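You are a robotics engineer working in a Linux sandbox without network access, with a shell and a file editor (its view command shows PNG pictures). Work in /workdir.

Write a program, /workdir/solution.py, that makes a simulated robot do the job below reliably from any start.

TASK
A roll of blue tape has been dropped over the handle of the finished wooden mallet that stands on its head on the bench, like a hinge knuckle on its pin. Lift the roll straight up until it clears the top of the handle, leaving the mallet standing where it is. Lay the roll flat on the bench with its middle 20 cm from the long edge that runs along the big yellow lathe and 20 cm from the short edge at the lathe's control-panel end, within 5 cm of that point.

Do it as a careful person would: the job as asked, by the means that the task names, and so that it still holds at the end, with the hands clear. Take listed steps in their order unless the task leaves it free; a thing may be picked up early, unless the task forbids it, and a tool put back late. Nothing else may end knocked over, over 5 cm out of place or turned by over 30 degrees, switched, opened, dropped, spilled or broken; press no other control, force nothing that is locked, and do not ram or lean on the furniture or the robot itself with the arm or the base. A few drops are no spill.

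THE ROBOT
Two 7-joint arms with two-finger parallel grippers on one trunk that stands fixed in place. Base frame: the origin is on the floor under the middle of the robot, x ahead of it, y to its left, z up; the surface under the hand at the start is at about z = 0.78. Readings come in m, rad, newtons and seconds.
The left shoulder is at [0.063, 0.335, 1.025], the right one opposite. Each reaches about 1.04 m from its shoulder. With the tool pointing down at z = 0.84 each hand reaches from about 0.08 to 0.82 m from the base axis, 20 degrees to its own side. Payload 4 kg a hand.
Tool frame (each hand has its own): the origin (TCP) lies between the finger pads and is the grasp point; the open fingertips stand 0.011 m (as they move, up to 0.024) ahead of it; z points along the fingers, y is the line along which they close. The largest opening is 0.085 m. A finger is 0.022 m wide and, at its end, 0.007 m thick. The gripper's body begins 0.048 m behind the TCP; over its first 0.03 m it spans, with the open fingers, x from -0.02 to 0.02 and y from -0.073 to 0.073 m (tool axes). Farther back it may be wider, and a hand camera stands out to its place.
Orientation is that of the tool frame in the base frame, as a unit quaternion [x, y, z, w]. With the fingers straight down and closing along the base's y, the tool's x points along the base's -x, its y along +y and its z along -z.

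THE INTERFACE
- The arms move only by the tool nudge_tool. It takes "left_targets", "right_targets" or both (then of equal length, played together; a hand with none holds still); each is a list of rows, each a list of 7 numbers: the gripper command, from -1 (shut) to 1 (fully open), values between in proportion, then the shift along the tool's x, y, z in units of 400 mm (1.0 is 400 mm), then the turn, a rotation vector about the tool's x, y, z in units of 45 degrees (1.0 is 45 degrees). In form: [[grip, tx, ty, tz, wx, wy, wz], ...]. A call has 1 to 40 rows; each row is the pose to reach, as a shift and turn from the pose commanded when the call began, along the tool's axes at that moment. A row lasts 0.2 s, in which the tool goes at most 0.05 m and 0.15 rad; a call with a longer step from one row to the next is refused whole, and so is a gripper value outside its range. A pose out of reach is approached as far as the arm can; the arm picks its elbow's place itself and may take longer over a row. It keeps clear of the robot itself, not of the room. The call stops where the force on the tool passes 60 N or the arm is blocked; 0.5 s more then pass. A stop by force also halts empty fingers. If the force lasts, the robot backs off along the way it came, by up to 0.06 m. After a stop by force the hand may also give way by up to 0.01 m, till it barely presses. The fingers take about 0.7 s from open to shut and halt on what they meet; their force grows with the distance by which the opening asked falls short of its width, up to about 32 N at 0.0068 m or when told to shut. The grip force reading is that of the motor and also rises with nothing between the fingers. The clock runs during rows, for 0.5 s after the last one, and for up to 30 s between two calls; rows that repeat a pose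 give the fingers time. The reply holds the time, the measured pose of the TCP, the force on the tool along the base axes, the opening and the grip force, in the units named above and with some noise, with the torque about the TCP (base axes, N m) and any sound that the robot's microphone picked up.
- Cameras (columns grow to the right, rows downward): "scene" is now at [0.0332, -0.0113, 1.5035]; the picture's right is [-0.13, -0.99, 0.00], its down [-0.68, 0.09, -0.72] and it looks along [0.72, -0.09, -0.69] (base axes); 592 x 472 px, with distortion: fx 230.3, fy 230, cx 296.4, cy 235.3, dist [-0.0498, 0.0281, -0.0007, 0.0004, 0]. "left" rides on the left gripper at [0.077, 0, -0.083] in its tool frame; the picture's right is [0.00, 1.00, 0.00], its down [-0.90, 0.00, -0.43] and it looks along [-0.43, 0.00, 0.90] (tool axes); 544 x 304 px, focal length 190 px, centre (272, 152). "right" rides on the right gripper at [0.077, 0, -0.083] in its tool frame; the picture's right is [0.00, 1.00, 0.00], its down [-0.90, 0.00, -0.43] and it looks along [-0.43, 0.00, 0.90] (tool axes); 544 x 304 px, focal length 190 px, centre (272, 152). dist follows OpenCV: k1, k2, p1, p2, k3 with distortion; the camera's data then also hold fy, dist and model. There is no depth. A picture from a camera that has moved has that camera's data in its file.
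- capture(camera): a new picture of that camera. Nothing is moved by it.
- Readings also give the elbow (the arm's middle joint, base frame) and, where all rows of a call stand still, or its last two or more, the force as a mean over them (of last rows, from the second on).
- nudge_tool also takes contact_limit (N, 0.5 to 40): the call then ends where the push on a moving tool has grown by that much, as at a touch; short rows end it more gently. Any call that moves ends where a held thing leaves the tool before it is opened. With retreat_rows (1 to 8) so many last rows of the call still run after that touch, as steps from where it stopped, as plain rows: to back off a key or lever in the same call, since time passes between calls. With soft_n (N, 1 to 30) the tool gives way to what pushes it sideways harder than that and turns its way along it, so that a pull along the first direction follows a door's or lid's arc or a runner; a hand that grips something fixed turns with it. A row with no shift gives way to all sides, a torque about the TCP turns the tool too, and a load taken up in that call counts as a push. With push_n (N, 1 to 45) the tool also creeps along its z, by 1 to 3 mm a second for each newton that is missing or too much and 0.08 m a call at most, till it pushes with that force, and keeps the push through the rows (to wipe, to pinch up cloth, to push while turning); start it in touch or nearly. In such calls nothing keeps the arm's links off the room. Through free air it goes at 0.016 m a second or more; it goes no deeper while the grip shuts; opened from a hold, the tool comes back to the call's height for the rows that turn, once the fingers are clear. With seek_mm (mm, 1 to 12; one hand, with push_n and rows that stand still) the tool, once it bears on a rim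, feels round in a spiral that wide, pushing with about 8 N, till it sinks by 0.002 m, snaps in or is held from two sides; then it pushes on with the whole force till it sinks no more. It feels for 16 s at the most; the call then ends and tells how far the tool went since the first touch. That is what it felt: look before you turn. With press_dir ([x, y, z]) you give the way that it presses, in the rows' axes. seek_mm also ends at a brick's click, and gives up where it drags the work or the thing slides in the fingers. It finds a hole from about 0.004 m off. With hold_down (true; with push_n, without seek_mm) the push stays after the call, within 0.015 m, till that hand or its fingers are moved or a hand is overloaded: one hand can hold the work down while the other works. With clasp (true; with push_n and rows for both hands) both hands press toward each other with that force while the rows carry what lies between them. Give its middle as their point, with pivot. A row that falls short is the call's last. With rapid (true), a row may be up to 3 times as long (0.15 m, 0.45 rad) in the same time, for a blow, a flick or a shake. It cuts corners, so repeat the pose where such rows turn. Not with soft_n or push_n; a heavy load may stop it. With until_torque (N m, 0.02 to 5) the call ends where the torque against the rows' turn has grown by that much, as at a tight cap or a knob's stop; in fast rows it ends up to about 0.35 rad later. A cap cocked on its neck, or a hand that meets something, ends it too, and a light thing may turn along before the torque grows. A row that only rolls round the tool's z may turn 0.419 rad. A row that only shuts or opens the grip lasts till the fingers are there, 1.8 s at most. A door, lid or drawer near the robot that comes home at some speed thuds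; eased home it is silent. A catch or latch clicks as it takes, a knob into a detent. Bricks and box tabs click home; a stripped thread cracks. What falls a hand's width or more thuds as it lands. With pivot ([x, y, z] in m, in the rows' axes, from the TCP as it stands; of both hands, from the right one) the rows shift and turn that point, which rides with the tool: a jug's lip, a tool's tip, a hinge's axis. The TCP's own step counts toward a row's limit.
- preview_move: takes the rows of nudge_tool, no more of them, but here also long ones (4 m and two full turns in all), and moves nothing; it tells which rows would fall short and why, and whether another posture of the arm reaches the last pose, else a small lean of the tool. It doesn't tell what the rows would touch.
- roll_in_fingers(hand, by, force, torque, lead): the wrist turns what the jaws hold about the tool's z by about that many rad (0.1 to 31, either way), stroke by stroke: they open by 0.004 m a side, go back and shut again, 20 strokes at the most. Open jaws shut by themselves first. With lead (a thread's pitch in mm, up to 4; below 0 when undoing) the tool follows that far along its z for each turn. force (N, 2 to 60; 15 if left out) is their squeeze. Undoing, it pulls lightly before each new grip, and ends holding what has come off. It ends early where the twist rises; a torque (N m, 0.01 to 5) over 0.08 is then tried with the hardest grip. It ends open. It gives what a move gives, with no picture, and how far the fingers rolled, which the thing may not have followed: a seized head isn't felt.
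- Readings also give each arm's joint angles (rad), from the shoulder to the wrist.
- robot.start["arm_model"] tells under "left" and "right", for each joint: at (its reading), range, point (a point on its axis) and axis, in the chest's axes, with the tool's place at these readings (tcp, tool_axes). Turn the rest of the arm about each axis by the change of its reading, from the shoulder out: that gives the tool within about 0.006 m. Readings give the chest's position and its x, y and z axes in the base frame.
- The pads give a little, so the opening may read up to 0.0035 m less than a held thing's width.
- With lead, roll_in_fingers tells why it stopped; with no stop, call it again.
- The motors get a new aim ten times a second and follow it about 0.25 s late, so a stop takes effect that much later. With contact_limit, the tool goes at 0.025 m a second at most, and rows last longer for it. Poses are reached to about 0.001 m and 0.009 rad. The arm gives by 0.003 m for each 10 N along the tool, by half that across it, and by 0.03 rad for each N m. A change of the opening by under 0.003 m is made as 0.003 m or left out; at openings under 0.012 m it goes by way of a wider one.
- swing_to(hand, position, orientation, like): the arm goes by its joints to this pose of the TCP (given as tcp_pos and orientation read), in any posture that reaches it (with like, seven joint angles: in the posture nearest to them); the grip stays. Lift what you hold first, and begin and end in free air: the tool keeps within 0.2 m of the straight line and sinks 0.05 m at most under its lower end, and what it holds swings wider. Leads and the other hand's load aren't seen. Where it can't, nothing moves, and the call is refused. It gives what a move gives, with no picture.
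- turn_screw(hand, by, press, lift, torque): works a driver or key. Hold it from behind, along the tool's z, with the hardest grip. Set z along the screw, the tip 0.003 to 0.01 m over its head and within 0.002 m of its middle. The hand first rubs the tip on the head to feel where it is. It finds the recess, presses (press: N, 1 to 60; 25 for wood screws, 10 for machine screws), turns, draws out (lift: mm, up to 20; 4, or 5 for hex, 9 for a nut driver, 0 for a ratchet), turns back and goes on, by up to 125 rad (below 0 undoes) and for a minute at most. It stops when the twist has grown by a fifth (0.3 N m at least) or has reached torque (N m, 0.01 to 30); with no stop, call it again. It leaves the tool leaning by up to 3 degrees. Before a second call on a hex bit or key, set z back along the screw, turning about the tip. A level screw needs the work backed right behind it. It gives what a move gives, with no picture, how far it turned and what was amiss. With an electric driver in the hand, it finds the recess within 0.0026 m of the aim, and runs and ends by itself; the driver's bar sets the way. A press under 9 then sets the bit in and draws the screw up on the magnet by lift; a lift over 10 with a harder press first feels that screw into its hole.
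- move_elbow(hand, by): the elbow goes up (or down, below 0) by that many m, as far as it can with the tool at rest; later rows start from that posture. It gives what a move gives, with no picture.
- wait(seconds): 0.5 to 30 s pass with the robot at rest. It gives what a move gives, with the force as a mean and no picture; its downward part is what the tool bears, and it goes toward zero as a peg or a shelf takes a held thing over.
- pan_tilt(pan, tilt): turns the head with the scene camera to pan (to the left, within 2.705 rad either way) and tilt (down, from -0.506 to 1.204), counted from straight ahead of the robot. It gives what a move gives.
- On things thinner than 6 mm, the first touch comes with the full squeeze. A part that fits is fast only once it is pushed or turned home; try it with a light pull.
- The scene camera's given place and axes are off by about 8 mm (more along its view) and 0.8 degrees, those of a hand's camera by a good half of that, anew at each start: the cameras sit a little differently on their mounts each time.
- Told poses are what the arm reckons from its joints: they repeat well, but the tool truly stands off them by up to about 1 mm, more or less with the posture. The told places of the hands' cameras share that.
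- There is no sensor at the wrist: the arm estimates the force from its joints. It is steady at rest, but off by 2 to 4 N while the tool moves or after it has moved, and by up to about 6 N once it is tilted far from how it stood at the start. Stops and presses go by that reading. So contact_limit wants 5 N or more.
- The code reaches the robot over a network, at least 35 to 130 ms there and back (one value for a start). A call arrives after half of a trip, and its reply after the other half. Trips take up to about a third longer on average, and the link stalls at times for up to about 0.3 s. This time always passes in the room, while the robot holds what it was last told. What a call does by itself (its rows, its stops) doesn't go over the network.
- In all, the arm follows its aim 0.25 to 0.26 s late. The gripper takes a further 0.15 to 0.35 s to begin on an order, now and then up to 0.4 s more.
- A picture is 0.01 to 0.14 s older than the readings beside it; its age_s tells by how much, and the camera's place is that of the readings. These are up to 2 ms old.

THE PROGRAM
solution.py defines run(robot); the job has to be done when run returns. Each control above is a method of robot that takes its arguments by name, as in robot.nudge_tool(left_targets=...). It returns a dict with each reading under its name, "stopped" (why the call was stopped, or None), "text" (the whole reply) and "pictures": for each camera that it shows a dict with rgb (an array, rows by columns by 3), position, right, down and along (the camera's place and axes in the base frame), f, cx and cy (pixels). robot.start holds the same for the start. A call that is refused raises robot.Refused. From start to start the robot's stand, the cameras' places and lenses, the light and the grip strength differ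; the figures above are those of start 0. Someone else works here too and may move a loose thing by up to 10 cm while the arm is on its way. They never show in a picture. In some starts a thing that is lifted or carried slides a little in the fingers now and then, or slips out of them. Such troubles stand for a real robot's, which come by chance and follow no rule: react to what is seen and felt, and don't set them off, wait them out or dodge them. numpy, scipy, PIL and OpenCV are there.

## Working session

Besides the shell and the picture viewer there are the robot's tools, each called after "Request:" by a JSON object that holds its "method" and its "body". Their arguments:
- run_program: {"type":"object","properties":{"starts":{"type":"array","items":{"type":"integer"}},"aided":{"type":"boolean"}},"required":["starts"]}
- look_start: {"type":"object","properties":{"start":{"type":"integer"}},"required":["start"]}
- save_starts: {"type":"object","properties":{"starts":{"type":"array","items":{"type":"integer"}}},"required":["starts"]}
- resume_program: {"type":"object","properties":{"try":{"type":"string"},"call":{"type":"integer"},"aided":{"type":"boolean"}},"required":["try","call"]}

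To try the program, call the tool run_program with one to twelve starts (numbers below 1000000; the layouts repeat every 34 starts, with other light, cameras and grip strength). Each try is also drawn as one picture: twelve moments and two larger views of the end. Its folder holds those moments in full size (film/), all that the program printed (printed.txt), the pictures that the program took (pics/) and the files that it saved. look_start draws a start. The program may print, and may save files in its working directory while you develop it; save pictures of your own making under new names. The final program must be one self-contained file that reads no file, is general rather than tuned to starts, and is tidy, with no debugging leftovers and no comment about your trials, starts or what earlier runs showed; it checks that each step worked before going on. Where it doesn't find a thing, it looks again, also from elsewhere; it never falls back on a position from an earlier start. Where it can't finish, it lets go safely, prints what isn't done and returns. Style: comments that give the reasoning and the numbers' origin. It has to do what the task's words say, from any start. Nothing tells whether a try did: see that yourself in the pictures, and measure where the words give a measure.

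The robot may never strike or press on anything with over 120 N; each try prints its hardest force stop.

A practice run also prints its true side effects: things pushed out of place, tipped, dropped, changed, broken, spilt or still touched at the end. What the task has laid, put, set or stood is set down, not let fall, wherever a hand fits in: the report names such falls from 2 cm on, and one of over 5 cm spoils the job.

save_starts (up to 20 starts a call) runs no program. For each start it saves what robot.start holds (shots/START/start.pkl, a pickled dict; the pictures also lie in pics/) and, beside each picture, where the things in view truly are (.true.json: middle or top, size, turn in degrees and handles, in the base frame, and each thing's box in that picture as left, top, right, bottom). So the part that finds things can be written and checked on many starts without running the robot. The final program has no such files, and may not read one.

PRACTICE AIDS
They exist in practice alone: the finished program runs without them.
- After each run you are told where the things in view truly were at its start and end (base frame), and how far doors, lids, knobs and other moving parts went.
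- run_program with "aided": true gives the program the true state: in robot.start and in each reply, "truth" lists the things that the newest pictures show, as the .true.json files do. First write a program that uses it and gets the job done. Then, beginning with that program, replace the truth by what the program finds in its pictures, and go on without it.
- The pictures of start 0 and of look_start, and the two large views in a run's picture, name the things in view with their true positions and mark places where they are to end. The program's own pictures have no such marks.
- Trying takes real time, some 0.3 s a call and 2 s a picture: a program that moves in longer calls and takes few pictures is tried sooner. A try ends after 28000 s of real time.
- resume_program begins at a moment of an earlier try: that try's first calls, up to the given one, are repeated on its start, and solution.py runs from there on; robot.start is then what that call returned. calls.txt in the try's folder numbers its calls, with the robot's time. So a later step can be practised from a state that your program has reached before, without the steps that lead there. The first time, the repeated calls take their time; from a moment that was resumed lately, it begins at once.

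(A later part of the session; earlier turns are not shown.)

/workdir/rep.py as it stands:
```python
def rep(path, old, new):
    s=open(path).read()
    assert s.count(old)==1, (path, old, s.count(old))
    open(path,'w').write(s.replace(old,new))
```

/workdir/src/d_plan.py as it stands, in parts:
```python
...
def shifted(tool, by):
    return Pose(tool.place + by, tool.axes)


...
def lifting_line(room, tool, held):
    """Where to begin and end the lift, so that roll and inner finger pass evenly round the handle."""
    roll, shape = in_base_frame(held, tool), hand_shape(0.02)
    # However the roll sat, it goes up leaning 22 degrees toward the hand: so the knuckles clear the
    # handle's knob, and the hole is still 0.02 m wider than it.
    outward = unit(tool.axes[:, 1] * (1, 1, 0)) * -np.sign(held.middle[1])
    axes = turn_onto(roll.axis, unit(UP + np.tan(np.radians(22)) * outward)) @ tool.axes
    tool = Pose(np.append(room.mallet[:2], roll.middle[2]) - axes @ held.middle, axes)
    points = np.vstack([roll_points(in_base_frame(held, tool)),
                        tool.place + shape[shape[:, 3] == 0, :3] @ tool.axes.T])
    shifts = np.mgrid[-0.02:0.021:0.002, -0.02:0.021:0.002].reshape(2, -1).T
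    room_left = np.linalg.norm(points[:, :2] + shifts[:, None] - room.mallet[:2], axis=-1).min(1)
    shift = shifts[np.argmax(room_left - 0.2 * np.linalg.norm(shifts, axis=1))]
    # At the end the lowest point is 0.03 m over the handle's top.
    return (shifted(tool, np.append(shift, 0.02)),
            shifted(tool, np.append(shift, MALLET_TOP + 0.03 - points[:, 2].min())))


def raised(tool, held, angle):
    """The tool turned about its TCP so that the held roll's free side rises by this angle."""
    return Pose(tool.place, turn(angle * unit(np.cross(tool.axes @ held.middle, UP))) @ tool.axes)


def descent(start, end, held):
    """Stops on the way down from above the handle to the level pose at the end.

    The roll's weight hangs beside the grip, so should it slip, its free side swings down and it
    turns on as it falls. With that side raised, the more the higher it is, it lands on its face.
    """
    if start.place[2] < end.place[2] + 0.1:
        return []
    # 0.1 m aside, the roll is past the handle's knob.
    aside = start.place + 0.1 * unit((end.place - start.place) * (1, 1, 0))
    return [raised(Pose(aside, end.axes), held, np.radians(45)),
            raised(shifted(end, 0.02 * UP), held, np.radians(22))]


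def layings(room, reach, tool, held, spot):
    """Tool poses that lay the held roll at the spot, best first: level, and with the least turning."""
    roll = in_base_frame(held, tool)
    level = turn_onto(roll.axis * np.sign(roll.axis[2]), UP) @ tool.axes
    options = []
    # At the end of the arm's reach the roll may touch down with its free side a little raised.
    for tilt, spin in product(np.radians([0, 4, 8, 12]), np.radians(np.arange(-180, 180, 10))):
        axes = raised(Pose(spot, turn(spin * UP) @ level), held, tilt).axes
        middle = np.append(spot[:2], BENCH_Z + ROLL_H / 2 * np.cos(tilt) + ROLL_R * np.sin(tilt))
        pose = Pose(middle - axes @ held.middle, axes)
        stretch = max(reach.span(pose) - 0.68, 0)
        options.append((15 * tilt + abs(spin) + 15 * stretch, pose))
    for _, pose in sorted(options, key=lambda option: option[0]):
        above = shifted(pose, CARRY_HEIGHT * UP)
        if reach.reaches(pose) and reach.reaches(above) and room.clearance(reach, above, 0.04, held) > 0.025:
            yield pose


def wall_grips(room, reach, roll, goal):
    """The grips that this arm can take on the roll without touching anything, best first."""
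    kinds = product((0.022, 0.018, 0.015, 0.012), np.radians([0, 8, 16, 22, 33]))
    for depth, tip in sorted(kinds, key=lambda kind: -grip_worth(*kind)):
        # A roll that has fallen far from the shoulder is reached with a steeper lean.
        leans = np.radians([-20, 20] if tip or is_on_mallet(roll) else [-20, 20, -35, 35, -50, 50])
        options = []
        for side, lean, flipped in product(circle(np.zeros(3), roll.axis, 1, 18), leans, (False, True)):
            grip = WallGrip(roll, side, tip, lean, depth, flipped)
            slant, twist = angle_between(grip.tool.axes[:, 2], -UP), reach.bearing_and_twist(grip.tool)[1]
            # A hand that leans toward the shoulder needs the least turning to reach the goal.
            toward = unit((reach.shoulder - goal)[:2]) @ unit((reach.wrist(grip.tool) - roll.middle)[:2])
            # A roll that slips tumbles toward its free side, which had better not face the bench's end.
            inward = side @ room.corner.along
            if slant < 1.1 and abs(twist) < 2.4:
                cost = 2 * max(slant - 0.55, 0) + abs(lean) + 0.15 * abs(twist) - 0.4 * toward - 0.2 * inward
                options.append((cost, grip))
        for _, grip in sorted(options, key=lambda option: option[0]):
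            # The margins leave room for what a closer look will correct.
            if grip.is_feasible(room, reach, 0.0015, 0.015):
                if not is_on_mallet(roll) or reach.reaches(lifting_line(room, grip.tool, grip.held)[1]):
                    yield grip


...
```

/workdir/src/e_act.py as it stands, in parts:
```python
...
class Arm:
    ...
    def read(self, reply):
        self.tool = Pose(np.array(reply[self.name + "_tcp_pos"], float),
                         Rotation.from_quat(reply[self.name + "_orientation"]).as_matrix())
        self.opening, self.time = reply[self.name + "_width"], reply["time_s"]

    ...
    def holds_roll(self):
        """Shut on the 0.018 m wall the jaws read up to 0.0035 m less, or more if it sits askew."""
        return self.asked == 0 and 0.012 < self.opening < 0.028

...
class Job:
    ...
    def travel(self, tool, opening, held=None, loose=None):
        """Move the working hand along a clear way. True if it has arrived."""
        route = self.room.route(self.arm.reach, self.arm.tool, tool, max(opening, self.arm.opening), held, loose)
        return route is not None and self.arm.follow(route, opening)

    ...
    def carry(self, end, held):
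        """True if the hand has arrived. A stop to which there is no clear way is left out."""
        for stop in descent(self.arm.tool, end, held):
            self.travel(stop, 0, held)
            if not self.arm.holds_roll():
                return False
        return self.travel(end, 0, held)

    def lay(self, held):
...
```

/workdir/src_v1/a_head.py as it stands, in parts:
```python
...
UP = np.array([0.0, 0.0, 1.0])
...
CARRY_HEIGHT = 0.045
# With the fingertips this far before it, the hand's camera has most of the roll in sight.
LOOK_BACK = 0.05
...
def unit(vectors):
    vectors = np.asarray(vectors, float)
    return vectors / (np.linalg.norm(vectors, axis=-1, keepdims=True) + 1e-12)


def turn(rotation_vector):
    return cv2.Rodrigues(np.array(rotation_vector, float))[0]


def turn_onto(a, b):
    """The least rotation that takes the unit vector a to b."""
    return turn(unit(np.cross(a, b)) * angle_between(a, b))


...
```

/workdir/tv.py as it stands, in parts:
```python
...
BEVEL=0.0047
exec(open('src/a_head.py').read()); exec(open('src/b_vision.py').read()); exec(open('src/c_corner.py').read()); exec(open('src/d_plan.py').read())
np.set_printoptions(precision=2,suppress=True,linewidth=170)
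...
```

```bash
cd /workdir && cat src/b_vision.py src/c_corner.py; cat build.sh; cat t21.py; cat summ.py; cat debug.py; cat hook4.py
```

```text
# ---------------------------------------------------------------------------------------- seeing

def sample(image, pixels):
    return map_coordinates(image, [pixels[..., 1], pixels[..., 0]], order=1, mode="nearest")


class View:
    """A picture with its camera's geometry. `hidden` marks what the camera's own hand covers."""

    def __init__(self, picture):
        self.rgb = np.ascontiguousarray(picture["rgb"])
        self.eye = np.array(picture["position"], float)
        self.axes = np.column_stack([picture["right"], picture["down"], picture["along"]])
        self.focal = picture["f"]
        # The camera's data count from a pixel's corner, OpenCV from its centre.
        self.matrix = np.array([[picture["f"], 0, picture["cx"] - 0.5],
                                [0, picture.get("fy", picture["f"]), picture["cy"] - 0.5], [0, 0, 1]])
        self.distortion = np.array(picture.get("dist", np.zeros(5)), float)
        self.hidden = np.zeros(self.rgb.shape[:2], np.uint8)

    def mount(self, tool, camera_place, opening):
        """Tie the view to the hand that carries the camera, and mark that hand's fingers."""
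        self.eye, self.axes = tool.place + tool.axes @ camera_place, tool.axes @ CAMERA_AXES
        for outline, half in finger_parts(opening):
            corners = self.project(tool.place + prism(outline, half) @ tool.axes.T)
            cv2.fillConvexPoly(self.hidden, cv2.convexHull(np.round(corners).astype(np.int32)), 1)
        self.hidden = cv2.dilate(self.hidden, np.ones((7, 7), np.uint8))
        return self

    def rays(self, pixels):
        flat = cv2.undistortPoints(np.reshape(pixels, (-1, 1, 2)).astype(float), self.matrix, self.distortion)
        return unit(np.column_stack([flat[:, 0], np.ones(len(flat))]) @ self.axes.T)

    def project(self, points):
        local = (points - self.eye) @ self.axes
        # What lies behind or beside the camera is sent far outside the picture.
        flat = np.clip(local[..., :2] / np.maximum(local[..., 2:], 1e-3), -9, 9)
        # The lens's tangential terms shift a point by under half a pixel and are left out.
        squared = np.minimum((flat ** 2).sum(-1, keepdims=True), 4)
        flat = flat * (1 + self.distortion[0] * squared + self.distortion[1] * squared ** 2)
        return flat * self.matrix[[0, 1], [0, 1]] + self.matrix[:2, 2]

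    def shows(self, pixels, border=3):
        """Which of these pixels lie in the picture and clear of the fingers."""
        size = np.array(self.hidden.shape[::-1])
        inside = np.all((pixels >= border) & (pixels <= size - 1 - border), axis=-1)
        return inside & (sample(self.hidden.astype(np.float32), pixels) < 0.5)


def find_camera_place(views):
    """Where a hand's camera truly sits in the tool frame, from pictures with the fingers wide open.

    The mount may be off by more than the finger's room beside the handle. So the outline of the
    pads, whose place is known, is fitted to the pictures. Taking each pixel's brightest red puts
    the dark pads before the lightest background that any picture had.
    """
    red = np.max([view.rgb[..., 0] for view in views], axis=0).astype(np.float32)
    red = np.log(cv2.GaussianBlur(red, (0, 0), 0.6) + 40)
    y, z = FULL_OPENING / 2, fingertip(FULL_OPENING)
    # Per pad: the end of its near side (the corner is bevelled), its tip, and its far side.
    edges = [((0.011, y + 0.0055, z - 0.005), (0.011, y + 0.002, z - 0.005), 10),
             ((0.005, y, z), (-0.005, y, z), 10),
             ((-0.011, y, z - 0.007), (-0.011, y, z - 0.03), 16)]
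    points, ahead = [], []
    for (start, end, count), side in product(edges, (-1, 1)):
        line = np.linspace(start, end, count) * (1, side, 1)
        points.append(line)
        ahead.append(line + side * (line[1] - line[0]))
    points, ahead = np.vstack(points), np.vstack(ahead)

    def pixels(of, eyes):
        local = (of - eyes[..., None, :]) @ CAMERA_AXES
        return local[..., :2] / local[..., 2:] * views[0].focal + views[0].matrix[:2, 2]

    outward = unit(pixels(ahead, CAMERA_PLACE) - pixels(points, CAMERA_PLACE))[:, ::-1] * (-1, 1)

    def contrast(shifts_mm, span):
        on = pixels(points, CAMERA_PLACE + shifts_mm @ CAMERA_AXES.T / 1000)
        return (sample(red, on + span * outward) - sample(red, on - span * outward)).mean(-1)

    # The search spans three times the mount's stated error, and more along the view.
    shifts = np.mgrid[-14:15, -14:15, -24:25:2].reshape(3, -1).T
    start = shifts[np.argmax(contrast(shifts, 1.5))]
    fit = minimize(lambda shift: -contrast(shift, 1.0), start, method="Nelder-Mead",
                   options={"initial_simplex": start + np.vstack([np.zeros(3), np.eye(3)]), "xatol": 0.02})
    return CAMERA_PLACE + CAMERA_AXES @ fit.x / 1000, -fit.fun


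def blue_mask(rgb):
    """Blue tape, whose saturation is 0.1 or more even in shade or sheen; grey things have under 0.03."""
    red, green, blue = cv2.split(cv2.GaussianBlur(rgb, (0, 0), 0.7).astype(np.float32))
    return ((blue - red > 0.09 * (blue + red + 25)) & (blue > 1.08 * green + 3)).astype(np.uint8)


def blue_outline(view, mask):
    """Points on the edge of a blue patch, to a fraction of a pixel, and their outward normals."""
    contours, _ = cv2.findContours(mask, cv2.RETR_LIST, cv2.CHAIN_APPROX_NONE)
    pixels = np.vstack(contours)[:, 0].astype(float)
    pixels = pixels[view.shows(pixels)]
    pixels = pixels[::1 + len(pixels) // 250]
    down, right = np.gradient(cv2.GaussianBlur(mask.astype(np.float32), (0, 0), 1.5))
    normals = -unit(np.column_stack([sample(right, pixels), sample(down, pixels)]))
    # The edge lies where blue minus red has fallen halfway from its inner to its outer value.
    steps = np.arange(-2.5, 3.6, 0.25)
    blueness = view.rgb[..., 2].astype(np.float32) - view.rgb[..., 0]
    profiles = sample(blueness, pixels[:, None] + steps[:, None] * normals[:, None])
    inner, outer = profiles[:, :3].mean(1, keepdims=True), profiles[:, -3:].mean(1, keepdims=True)
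    share = np.clip(0.5 + 3 * ((profiles - outer) / np.maximum(inner - outer, 1) - 0.5), 0, 1)
    return pixels + (steps[0] + 0.25 * (share.sum(1, keepdims=True) - 0.5)) * normals, normals


def outline_misfit(view, rays, rays_outside, roll):
    """By how many pixels each edge point misses the roll's outer outline or the blue's inner rim."""
    eye = view.eye - roll.middle
    axis = roll.axis * np.sign(eye @ roll.axis)
    height = eye @ axis

    def beyond_blue(directions):
        descent = directions @ axis
        drift = (directions - np.outer(descent, axis)) / np.maximum(-descent, 0.01)[:, None]
        on_face = eye - height * axis + drift * (height - ROLL_H / 2)
        depth = np.clip(-(on_face * drift).sum(1) / ((drift ** 2).sum(1) + 1e-12), 0, ROLL_H)
        nearest = on_face + depth[:, None] * drift
        return np.array([np.linalg.norm(nearest, axis=1) - ROLL_R, BLUE_R - np.linalg.norm(on_face, axis=1)])

    here = beyond_blue(rays)
    per_pixel = beyond_blue(rays_outside) - here
    misfit = here / np.maximum(per_pixel, 0.4 * np.linalg.norm(eye) / view.focal)
    misfit[per_pixel <= 0] = 30     # an edge that faces the wrong way is not that outline
    return np.where(abs(misfit[0]) < abs(misfit[1]), misfit[0], misfit[1])


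def fit_roll(view, mask, guess=None):
    """The roll that best explains a blue patch, and how well it does (0 to 1)."""
    pixels, normals = blue_outline(view, mask)
    if len(pixels) < 25:
        return None, 0.0
    rays, rays_outside = view.rays(pixels), view.rays(pixels + normals)

    def refine(start, scales):
        across = turn_onto(UP, start.axis)[:, :2]

        def moved(change):
            return Roll(start.middle + change[:3], unit(start.axis + across @ change[3:]))

        change = np.zeros(5)
        for scale in scales:    # edges further off than this, as along the handle, hardly count
            change = least_squares(lambda c: outline_misfit(view, rays, rays_outside, moved(c)), change,
                                   loss="arctan", f_scale=scale, x_scale=[0.01] * 3 + [0.2] * 2,
                                   ftol=1e-4, max_nfev=20).x
        roll = moved(change)
        explained = np.mean(np.exp(-outline_misfit(view, rays, rays_outside, roll) ** 2 / 2))
        return roll, explained

    # The patch's apparent size gives the distance. The first guess is flat, further ones lean.
    sight = unit(rays.max(0) + rays.min(0))
    spread = np.arccos(np.clip(rays @ sight, -1, 1)).max()
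    middle = view.eye + sight * ROLL_R / np.sin(spread)
    leaning = list(circle(0.87 * UP, UP, 0.5, 4)) + list(circle(0.3 * UP, UP, 0.95, 6))
    starts = ([guess] if guess else []) + [Roll(middle, unit(axis)) for axis in [UP] + leaning]
    best, quality = None, 0.0
    for start in starts:
        roll, explained = refine(start, (6, 2, 0.8))
        if explained > quality + 0.03:
            best, quality = roll, explained
        if quality > 0.8:
            break
    if best is None:
        return None, 0.0
    # The face turned to the camera has to be blue, too, wherever the fingers leave it in sight.
    toward = best.axis * np.sign((view.eye - best.middle) @ best.axis)
    face = view.project(circle(best.middle + toward * ROLL_H / 2, toward, (ROLL_R + BLUE_R) / 2))
    face = face[view.shows(face)]
    if len(face) < 12 or sample(mask.astype(np.float32), face).mean() < 0.5:
        return None, 0.0
    return Roll(best.middle, best.axis * np.sign(best.axis[2])), quality


def find_roll(view, guess=None):
    """The roll in this view, or None. Other blue things fail by their shape or their place."""
    mask = blue_mask(view.rgb)
    mask[cv2.erode(view.hidden, np.ones((7, 7), np.uint8)) > 0] = 0
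    count, labels, stats, centres = cv2.connectedComponentsWithStats(mask)
    areas, spans = stats[:, cv2.CC_STAT_AREA], stats[:, 2:4].max(1)
    left = [i for i in np.argsort(-areas) if i > 0 and areas[i] >= 12][:8]
    while left:
        # The handle and the fingers cut the ring into pieces: take the largest with its neighbours.
        pieces = [i for i in left if np.linalg.norm(centres[i] - centres[left[0]]) < 1.3 * spans[left[0]]]
        left = [i for i in left if i not in pieces]
        roll, quality = fit_roll(view, np.isin(labels, pieces).astype(np.uint8), guess)
        # The hands get no further than 1.3 m from the base axis.
        if quality > 0.55 and BENCH_Z - 0.08 < roll.middle[2] < MALLET_TOP + 0.2 and np.hypot(*roll.middle[:2]) < 1.3:
            return roll
    return None


def plan_view(view, middle, offsets):
    """The bench's top redrawn from above, at a grid of offsets from middle, and what of it is seen."""
    pixels = view.project(np.dstack([offsets + middle[:2], np.full(offsets.shape[:2], BENCH_Z)]))
    smooth = cv2.GaussianBlur(view.rgb, (0, 0), 0.8)
    return cv2.remap(smooth, pixels.astype(np.float32), None, cv2.INTER_LINEAR), view.shows(pixels)


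def find_corner(view, on_bench):
    """The bench's corner by the lathe's control panel, or None. on_bench is any point of the top.

    The lathe stands along the side of the bench that is opposite the robot, with its control panel
    at the robot's left. So this is the corner where an edge facing ahead meets one facing left.
    The picture is redrawn as a plan of the bench's top, and both edges are fitted at once.
    """
    cell = 0.004
    plan = np.mgrid[-0.4:0.8:cell, -0.6:0.6:cell].transpose(1, 2, 0)
    picture, seen = plan_view(view, on_bench, plan)
    nearby = seen & (np.linalg.norm(plan, axis=-1) < 0.2)
    if nearby.sum() < 500:
        return None
    # Wood is much redder than the floor and the lathe's bed. Both tests are relative to the wood
    # in this picture, for the sake of colour casts: one holds in glare, the other in shade.
    red, _, blue = cv2.split(picture.astype(np.float32))
    excess, ratio = red - blue, np.log((red + 10) / (blue + 10))
    wood = seen & ((excess > 0.65 * np.median(excess[nearby]))
                   | ((ratio > np.median(ratio[nearby]) - 0.25) & (red > 0.4 * np.median(red[nearby]))))
    wood = cv2.morphologyEx(wood.astype(np.uint8), cv2.MORPH_OPEN, np.ones((3, 3), np.uint8))
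    _, labels = cv2.connectedComponents(wood, connectivity=4)
    top = (labels > 0) & np.isin(labels, labels[nearby])
    # An edge is where the top ends in plain sight, not at the picture's border or behind a finger.
    slope = np.dstack(np.gradient(cv2.GaussianBlur(top.astype(np.float32), (0, 0), 2)))
    edge = top & (cv2.erode(top.astype(np.uint8), np.ones((3, 3), np.uint8)) == 0)
    edge &= cv2.erode(seen.astype(np.uint8), np.ones((7, 7), np.uint8)) > 0
    points, outward = plan[edge], -unit(slope[edge])
    places = np.arange(0.0, 0.8, cell / 2)

    def best_line(normal):
        """The length of the longest edge with this normal, and its place."""
        offsets = np.sort(points[outward @ normal > 0.85] @ normal)
        lengths = cell * (np.searchsorted(offsets, places + cell) - np.searchsorted(offsets, places - cell))
        # A tool or a shadow on the bench makes an edge as well, but has wood just beyond it.
        body = np.sort(plan[::2, ::2][top[::2, ::2]] @ normal)
        beyond = np.searchsorted(body, places + 0.06) - np.searchsorted(body, places + 0.015)
        lengths = lengths - (2 * cell) ** 2 * beyond / 0.045
        return lengths.max(), places[np.argmax(lengths)]

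    fits = []
    for angle in np.radians(np.arange(-25, 25.1, 0.5)):
        across, along = np.array([np.cos(angle), np.sin(angle)]), np.array([-np.sin(angle), np.cos(angle)])
        (far_length, far), (end_length, end) = best_line(across), best_line(along)
        fits.append((far_length + end_length, min(far_length, end_length), far * across + end * along, across, along))
    _, shorter, point, across, along = max(fits, key=lambda fit: fit[0])
    if shorter < 0.12:
        return None
    return Corner(np.append(point + on_bench[:2], BENCH_Z), np.append(across, 0), np.append(along, 0))


def find_bare_spots(view, goal):
    """Places up to 0.08 m from the goal where the roll would come down on bare wood, best first."""
    cell = 0.002
    plan = np.mgrid[-0.16:0.16:cell, -0.16:0.16:cell].transpose(1, 2, 0)
    picture, seen = plan_view(view, goal, plan)
    # Shavings, tools and their shadows differ from the wood round them most in blue; grain, by under a fifth.
    blue = np.ascontiguousarray(picture[..., 2])
    clutter = ~seen | (abs(np.log((blue + 10.0) / (cv2.medianBlur(blue, 41) + 10.0))) > 0.2)
    footprint = cv2.getStructuringElement(cv2.MORPH_ELLIPSE, (2 * round(ROLL_R / cell) + 7,) * 2).astype(float)
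    covered = cv2.filter2D(clutter.astype(float), -1, footprint / footprint.sum())[::4, ::4].ravel()
    offsets = plan[::4, ::4].reshape(-1, 2)
    distances = np.linalg.norm(offsets, axis=1)
    # A hundredth less of the footprint covered is worth 0.025 m of sliding.
    best = np.argsort(covered + 0.4 * distances + (distances > 0.08))[:8]
    return [goal + np.append(offset, 0) for offset in offsets[best]]
#!/bin/sh
# build.sh [extra files...]
cd /workdir; cat src/a_*.py src/b_*.py src/c_*.py src/d_*.py src/e_*.py "$@" > solution.py; python -m py_compile solution.py
import numpy as np,time
from solution import *
np.set_printoptions(precision=3,suppress=True)
reach=Reach(SHOULDERS['left'])
for mx,my in product((.53,.58),(-.07,-.02)):
    roll=Roll(np.array([mx,my,.91]),UP); goal=np.array([mx+.22,my+.045,.78])
    room=Room(Corner(goal+(.2,.2,0),np.array([1.,0,0]),np.array([0,1.,0])),seat(roll))
    g=next(wall_grips(room,reach,roll,goal)); print(mx,my,'side',np.degrees(np.arctan2(*g.choice[0][1::-1])).round(),np.degrees(g.choice[1:3]),g.choice[3:])
    low,high=lifting_line(room,g.tool,g.held)
    for off in ((0,0),(.05,0),(.05,.04),(.04,-.04)):
        p=next(layings(room,reach,high,g.held,goal+(*off,0)),None)
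        if p is None: print('  no laying',off); continue
        end=shifted(p,CARRY_HEIGHT*UP); cur=high; out=[]
        for st in descent(high,end,g.held)+[end]:
            t=time.time(); r=room.route(reach,cur,st,.02,g.held); out.append((r and len(r),round(time.time()-t,2),round(reach.span(st),3)))
            if r: cur=st
        print('  ',off,'free',np.degrees(np.arctan2(*(end.axes@g.held.middle)[1::-1])).round(),'tilt',np.degrees(angle_between(in_base_frame(g.held,end).axis,UP)).round(),[(a,b,float(c)) for a,b,c in out])
import sys,glob,re
for d in sorted(glob.glob('runs/%s_start*'%sys.argv[1]),key=lambda s:int(s.split('start')[1])):
    L=open(d+'/log.txt').read().split('\n'); out=[]
    for l in L:
        t=l[:6].strip()
        if ' approach ->' in l: out.append('A[%s]'%(re.sub(r'Grip\(|\)|side |tip |lean |d 0\.0|flip ','',l.split('-> ')[1]).strip()))
        elif ' take ->' in l: out.append('T+' if 'True' in l else 'T-')
        elif 'check_hold -> True' in l: out.append('h'+l.split('tip) ')[1].split(' ')[0])
        elif 'held thing left' in l: out.append('LOST@%s [%s] y[%s]'%(t,l.split('] w')[0].split('[')[-1],l.split(' y [')[1].split(']')[0]))
        elif 'lies_in_place' in l: out.append('in' if 'True' in l else 'OUT')
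        elif ' lay ->' in l: out.append('L+' if 'True' in l else 'L-')
        elif 'HOOK' in l: out.append(l)
        elif ' locate ->' in l and out and out[-1].startswith(('HOOK','L-','LOST')): out.append(l.split('-> ')[1])
        elif 'REFUSED' in l: out.append(l[:80])
        elif 'stopped' in l and 'force on the tool' not in l: out.append('STOP@'+t)
    print(d[5:],' '.join(out))


# ======== debug wrapper (not part of the final program)
import pickle, builtins, time as _time
_LOG=open('log.txt','w')
def log(*a): builtins.print(*a,file=_LOG,flush=True)
np.set_printoptions(precision=4,suppress=True,linewidth=200)
_S={'t':0,'n':0,'truth':{}}
def _short(v):
    if isinstance(v,Roll): return 'Roll(%s tilt %.1f)'%(v.middle,np.degrees(angle_between(v.axis,UP)))
    if isinstance(v,Pose): return 'Pose(%s z%s)'%(v.place,v.axes[:,2].round(2))
    if isinstance(v,WallGrip): return 'Grip(side %.0f tip %.0f lean %.0f d %.3f flip %d)'%(np.degrees(np.arctan2(v.choice[0][1],v.choice[0][0])),*np.degrees(v.choice[1:3]),*v.choice[3:])
    if isinstance(v,View): return 'View'
    if isinstance(v,Corner): return 'Corner(%s %.1f)'%(v.point,np.degrees(v.across[1]))
    return str(v)
def _wrap(cls,name):
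    f=getattr(cls,name)
    def g(self,*a,**k):
        r=f(self,*a,**k); extra=''
        if name=='check_hold' and r is not None:
            n=r.axis*np.sign(-r.axis[2]); tipc=np.array([0,0,fingertip(self.arm.opening)])
            extra='low %.1f '%(1e3*(roll_points(in_base_frame(r,self.arm.tool))[:,2].min()-BENCH_Z))+'depth(mid tip) %.1f mm, misalign %.1f deg, w %.4f'%(1e3*(ROLL_H/2-(tipc-r.middle)@n),np.degrees(np.arcsin(n[1])),self.arm.opening)
        log('%6.1f'%_S['t'],name,'->',_short(r) if name not in('check_hold','take','lift_off','lift_from_bench') else r is not None,extra); return r
    setattr(cls,name,g)
for _n in('locate','approach','take','lift_off','lift_from_bench','lay','check_hold','lies_in_place','survey','stays_in_place'): _wrap(Job,_n)
def _wrapf(name):
    f=globals()[name]
    def g(*a,**k):
        t0=_time.time(); r=f(*a,**k); extra=''
        if name=='find_roll':
            T=_S['truth'].get('mask')
            if T and r: extra='err %s true tilt %s'%(((r.middle-T['centre'])*1e3).round(1),T['tilt'])
            if _S['truth'].get('fini'): extra+=' mallet %s'%_S['truth']['fini']['centre']
        log('%6.1f'%_S['t'],'   ',name,'#%d'%_S['n'],_short(r),extra,'%.2fs'%(_time.time()-t0)); return r
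    g.__dict__.update(f.__dict__); globals()[name]=g
for _n in('find_roll','find_corner','find_camera_place'): _wrapf(_n)
_look=Arm.look
def _look2(self):
    v=_look(self); pickle.dump(dict(v=v.__dict__,tool=tuple(self.tool),opening=self.opening,truth=_S['truth']),open('v%02d.pkl'%_S['n'],'wb')); return v
Arm.look=_look2
class _Robot:
    def __init__(s,r): s.r=r; s.start=r.start; s.Refused=r.Refused
    def __getattr__(s,n):
        f=getattr(s.r,n)
        def g(**k):
            try: r=f(**k)
            except s.r.Refused as e: log('REFUSED',n,e); raise
            _S['t']=r.get('time_s',_S['t'])
            if n=='capture': _S['n']+=1; _S['truth']={x['name'][:4]:x for x in r.get('truth') or []}
            if n=='nudge_tool':
                h='left' if 'left_targets' in k else 'right'
                log('%6.1f'%_S['t'],'      move',h,len(k[h+'_targets']),r[h+'_tcp_pos'],'w',r[h+'_width'],'F',r[h+'_wrist_force'],'j',np.round(r[h+'_joint angles'],1),'y',Rotation.from_quat(r[h+'_orientation']).as_matrix()[:,1].round(2),(r['stopped'] or '')[:60])
            return r
        return g
_follow=Arm.follow
def _follow2(self,poses,*a,**k):
    r=_follow(self,poses,*a,**k)
    if not r: log('          short by',self.tool.place-poses[-1].place,round(Rotation.from_matrix(self.tool.axes.T@poses[-1].axes).magnitude(),3))
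    return r
Arm.follow=_follow2
_run=run
def run(robot):
    if 'hook' in globals(): hook(robot)
    _run(_Robot(robot))

_fb=find_bare_spots
def find_bare_spots(v,g):
    r=_fb(v,g); log('landings',[((x-g)[:2]*1e3).round().tolist() for x in r]); return r

import os
def hook(robot):
    s=int(os.getcwd().split('start')[-1]); rng=np.random.default_rng(s)
    combos=list(product((0,22,45),(0.035,0.024),(0.30,0.2))); order=list(rng.permutation(12))
    lay=Job.lay
    def lay2(self,held):
        if not order: return lay(self,held)
        arm=self.arm; tilt,op,h=combos[order.pop()]
        roll=in_base_frame(held,arm.tool); level=turn_onto(roll.axis*np.sign(roll.axis[2]),UP)@arm.tool.axes
        free=level@held.middle; level=turn((np.radians(-90)-np.arctan2(free[1],free[0]))*UP)@level
        axes=raised(Pose(UP,level),held,np.radians(tilt)).axes
        spot=np.append((self.room.mallet+(0.12,0.02,0))[:2],BENCH_Z+h+0.02)
        if not self.travel(Pose(spot-axes@held.middle,axes),0,held): log('DROP unreachable'); return arm.holds_roll() and lay(self,held)
        arm.look(); T0=_S['truth'].get('mask'); arm.set_opening(op); arm.wait(0.5)
        arm.look(); T=_S['truth'].get('mask'); stuck=T and T['centre'][2]>0.95
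        if stuck: arm.set_opening(0.04)
        arm.wait(1); self.watch(spot*(1,1,0)+BENCH_Z*UP); T=_S['truth'].get('mask')
        log('DROP',len(order),'tilt',tilt,'open',op,'h',h,'stuck',bool(stuck),'moved',T and (np.array(T['centre'])-T0['centre'])[:2].round(2),'flip',T and abs(T['tilt']-T0['tilt'])>100,T0['tilt'],T and T['tilt'])
        return False
    Job.lay=lay2
```

```bash
cd /workdir && cp -r src src_v2_45 && python - <<'EOF'
from rep import rep
rep('src/a_head.py','''# With the fingertips this far before it''','''# Off the mallet it comes leaning toward the hand by this much: so the knuckles clear the handle's
# knob, and the hole is still 0.02 m wider than it.
LIFT_TILT = np.radians(22)
# With the fingertips this far before it''')
rep('src/d_plan.py','''    # However the roll sat, it goes up leaning 22 degrees toward the hand: so the knuckles clear the
    # handle's knob, and the hole is still 0.02 m wider than it.
    outward = unit(tool.axes[:, 1] * (1, 1, 0)) * -np.sign(held.middle[1])
    axes = turn_onto(roll.axis, unit(UP + np.tan(np.radians(22)) * outward)) @ tool.axes
''','''    outward = unit(tool.axes[:, 1] * (1, 1, 0)) * -np.sign(held.middle[1])
    axes = turn_onto(roll.axis, unit(UP + np.tan(LIFT_TILT) * outward)) @ tool.axes
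''')
s=open('src/d_plan.py').read()
a=s.index('def descent('); b=s.index('def layings(')
open('src/d_plan.py','w').write(s[:a]+s[b:])
rep('src/d_plan.py','''            # A roll that slips tumbles toward its free side, which had better not face the bench's end.
            inward = side @ room.corner.along
            if slant < 1.1 and abs(twist) < 2.4:
                cost = 2 * max(slant - 0.55, 0) + abs(lean) + 0.15 * abs(twist) - 0.4 * toward - 0.2 * inward
''','''            # A hand on the side of the bench's end does not trail over the mallet on the way there.
            beside = side @ room.corner.along
            if slant < 1.1 and abs(twist) < 2.4:
                cost = 2 * max(slant - 0.55, 0) + abs(lean) + 0.15 * abs(twist) - 0.4 * toward - 0.2 * beside
''')
rep('src/e_act.py','''        """True if the hand has arrived. A stop to which there is no clear way is left out."""
        for stop in descent(self.arm.tool, end, held):
            self.travel(stop, 0, held)
            if not self.arm.holds_roll():
                return False
        return self.travel(end, 0, held)
''','''        """Bring the roll to the low, level pose at the end. True if it has arrived.

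        The roll's weight hangs beside the grip, so should it slip, its free side swings down and it
        turns on as it falls. Keeping that side raised until it is low makes up for this turn.
        """
        arm = self.arm
        if arm.tool.place[2] > end.place[2] + 0.1:
            self.travel(raised(shifted(end, 0.02 * UP), held, LIFT_TILT), 0, held)
        return arm.holds_roll() and self.travel(end, 0, held)
''')
EOF
./build.sh && sed -i 's/for st in descent(high,end,g.held)+\[end\]:/for st in [raised(shifted(end,0.02*UP),g.held,LIFT_TILT),end]:/' t21.py && python t21.py; awk 'length>120' solution.py | wc -l; python -m pyflakes solution.py 2>&1 | head
```

```text
0.53 -0.07 side 80.0 [22. 20.] (0.015, False)
   (0, 0) free -92.0 tilt 0.0 [(9, 0.08, 0.628), (4, 0.03, 0.666)]
   (0.05, 0) free -92.0 tilt 0.0 [(9, 0.07, 0.675), (4, 0.02, 0.711)]
   (0.05, 0.04) free -92.0 tilt 0.0 [(9, 0.07, 0.665), (4, 0.02, 0.695)]
   (0.04, -0.04) free -92.0 tilt 0.0 [(9, 0.07, 0.678), (4, 0.02, 0.719)]
0.53 -0.02 side 80.0 [22. 20.] (0.015, False)
   (0, 0) free -92.0 tilt 0.0 [(9, 0.07, 0.615), (4, 0.02, 0.646)]
   (0.05, 0) free -92.0 tilt 0.0 [(9, 0.07, 0.663), (4, 0.02, 0.691)]
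   (0.05, 0.04) free -92.0 tilt 0.0 [(9, 0.07, 0.656), (4, 0.03, 0.678)]
   (0.04, -0.04) free -92.0 tilt 0.0 [(9, 0.07, 0.663), (4, 0.03, 0.698)]
0.58 -0.07 side 80.0 [22. 20.] (0.015, False)
   (0, 0) free -92.0 tilt 0.0 [(9, 0.14, 0.675), (4, 0.05, 0.711)]
   (0.05, 0) free -82.0 tilt 12.0 [(9, 0.13, 0.675), (4, 0.02, 0.721)]
   (0.05, 0.04) free -82.0 tilt 8.0 [(9, 0.07, 0.674), (4, 0.03, 0.718)]
   (0.04, -0.04) free -72.0 tilt 12.0 [(9, 0.09, 0.651), (4, 0.03, 0.72)]
0.58 -0.02 side 100.0 [22. 20.] (0.015, False)
   (0, 0) free -72.0 tilt 0.0 [(9, 0.12, 0.623), (4, 0.02, 0.692)]
   (0.05, 0) free -72.0 tilt 8.0 [(9, 0.07, 0.647), (4, 0.03, 0.709)]
   (0.05, 0.04) free -82.0 tilt 0.0 [(9, 0.08, 0.68), (4, 0.03, 0.722)]
   (0.04, -0.04) free -72.0 tilt 8.0 [(9, 0.07, 0.648), (4, 0.02, 0.714)]
0
python3.13: No module named pyflakes
```

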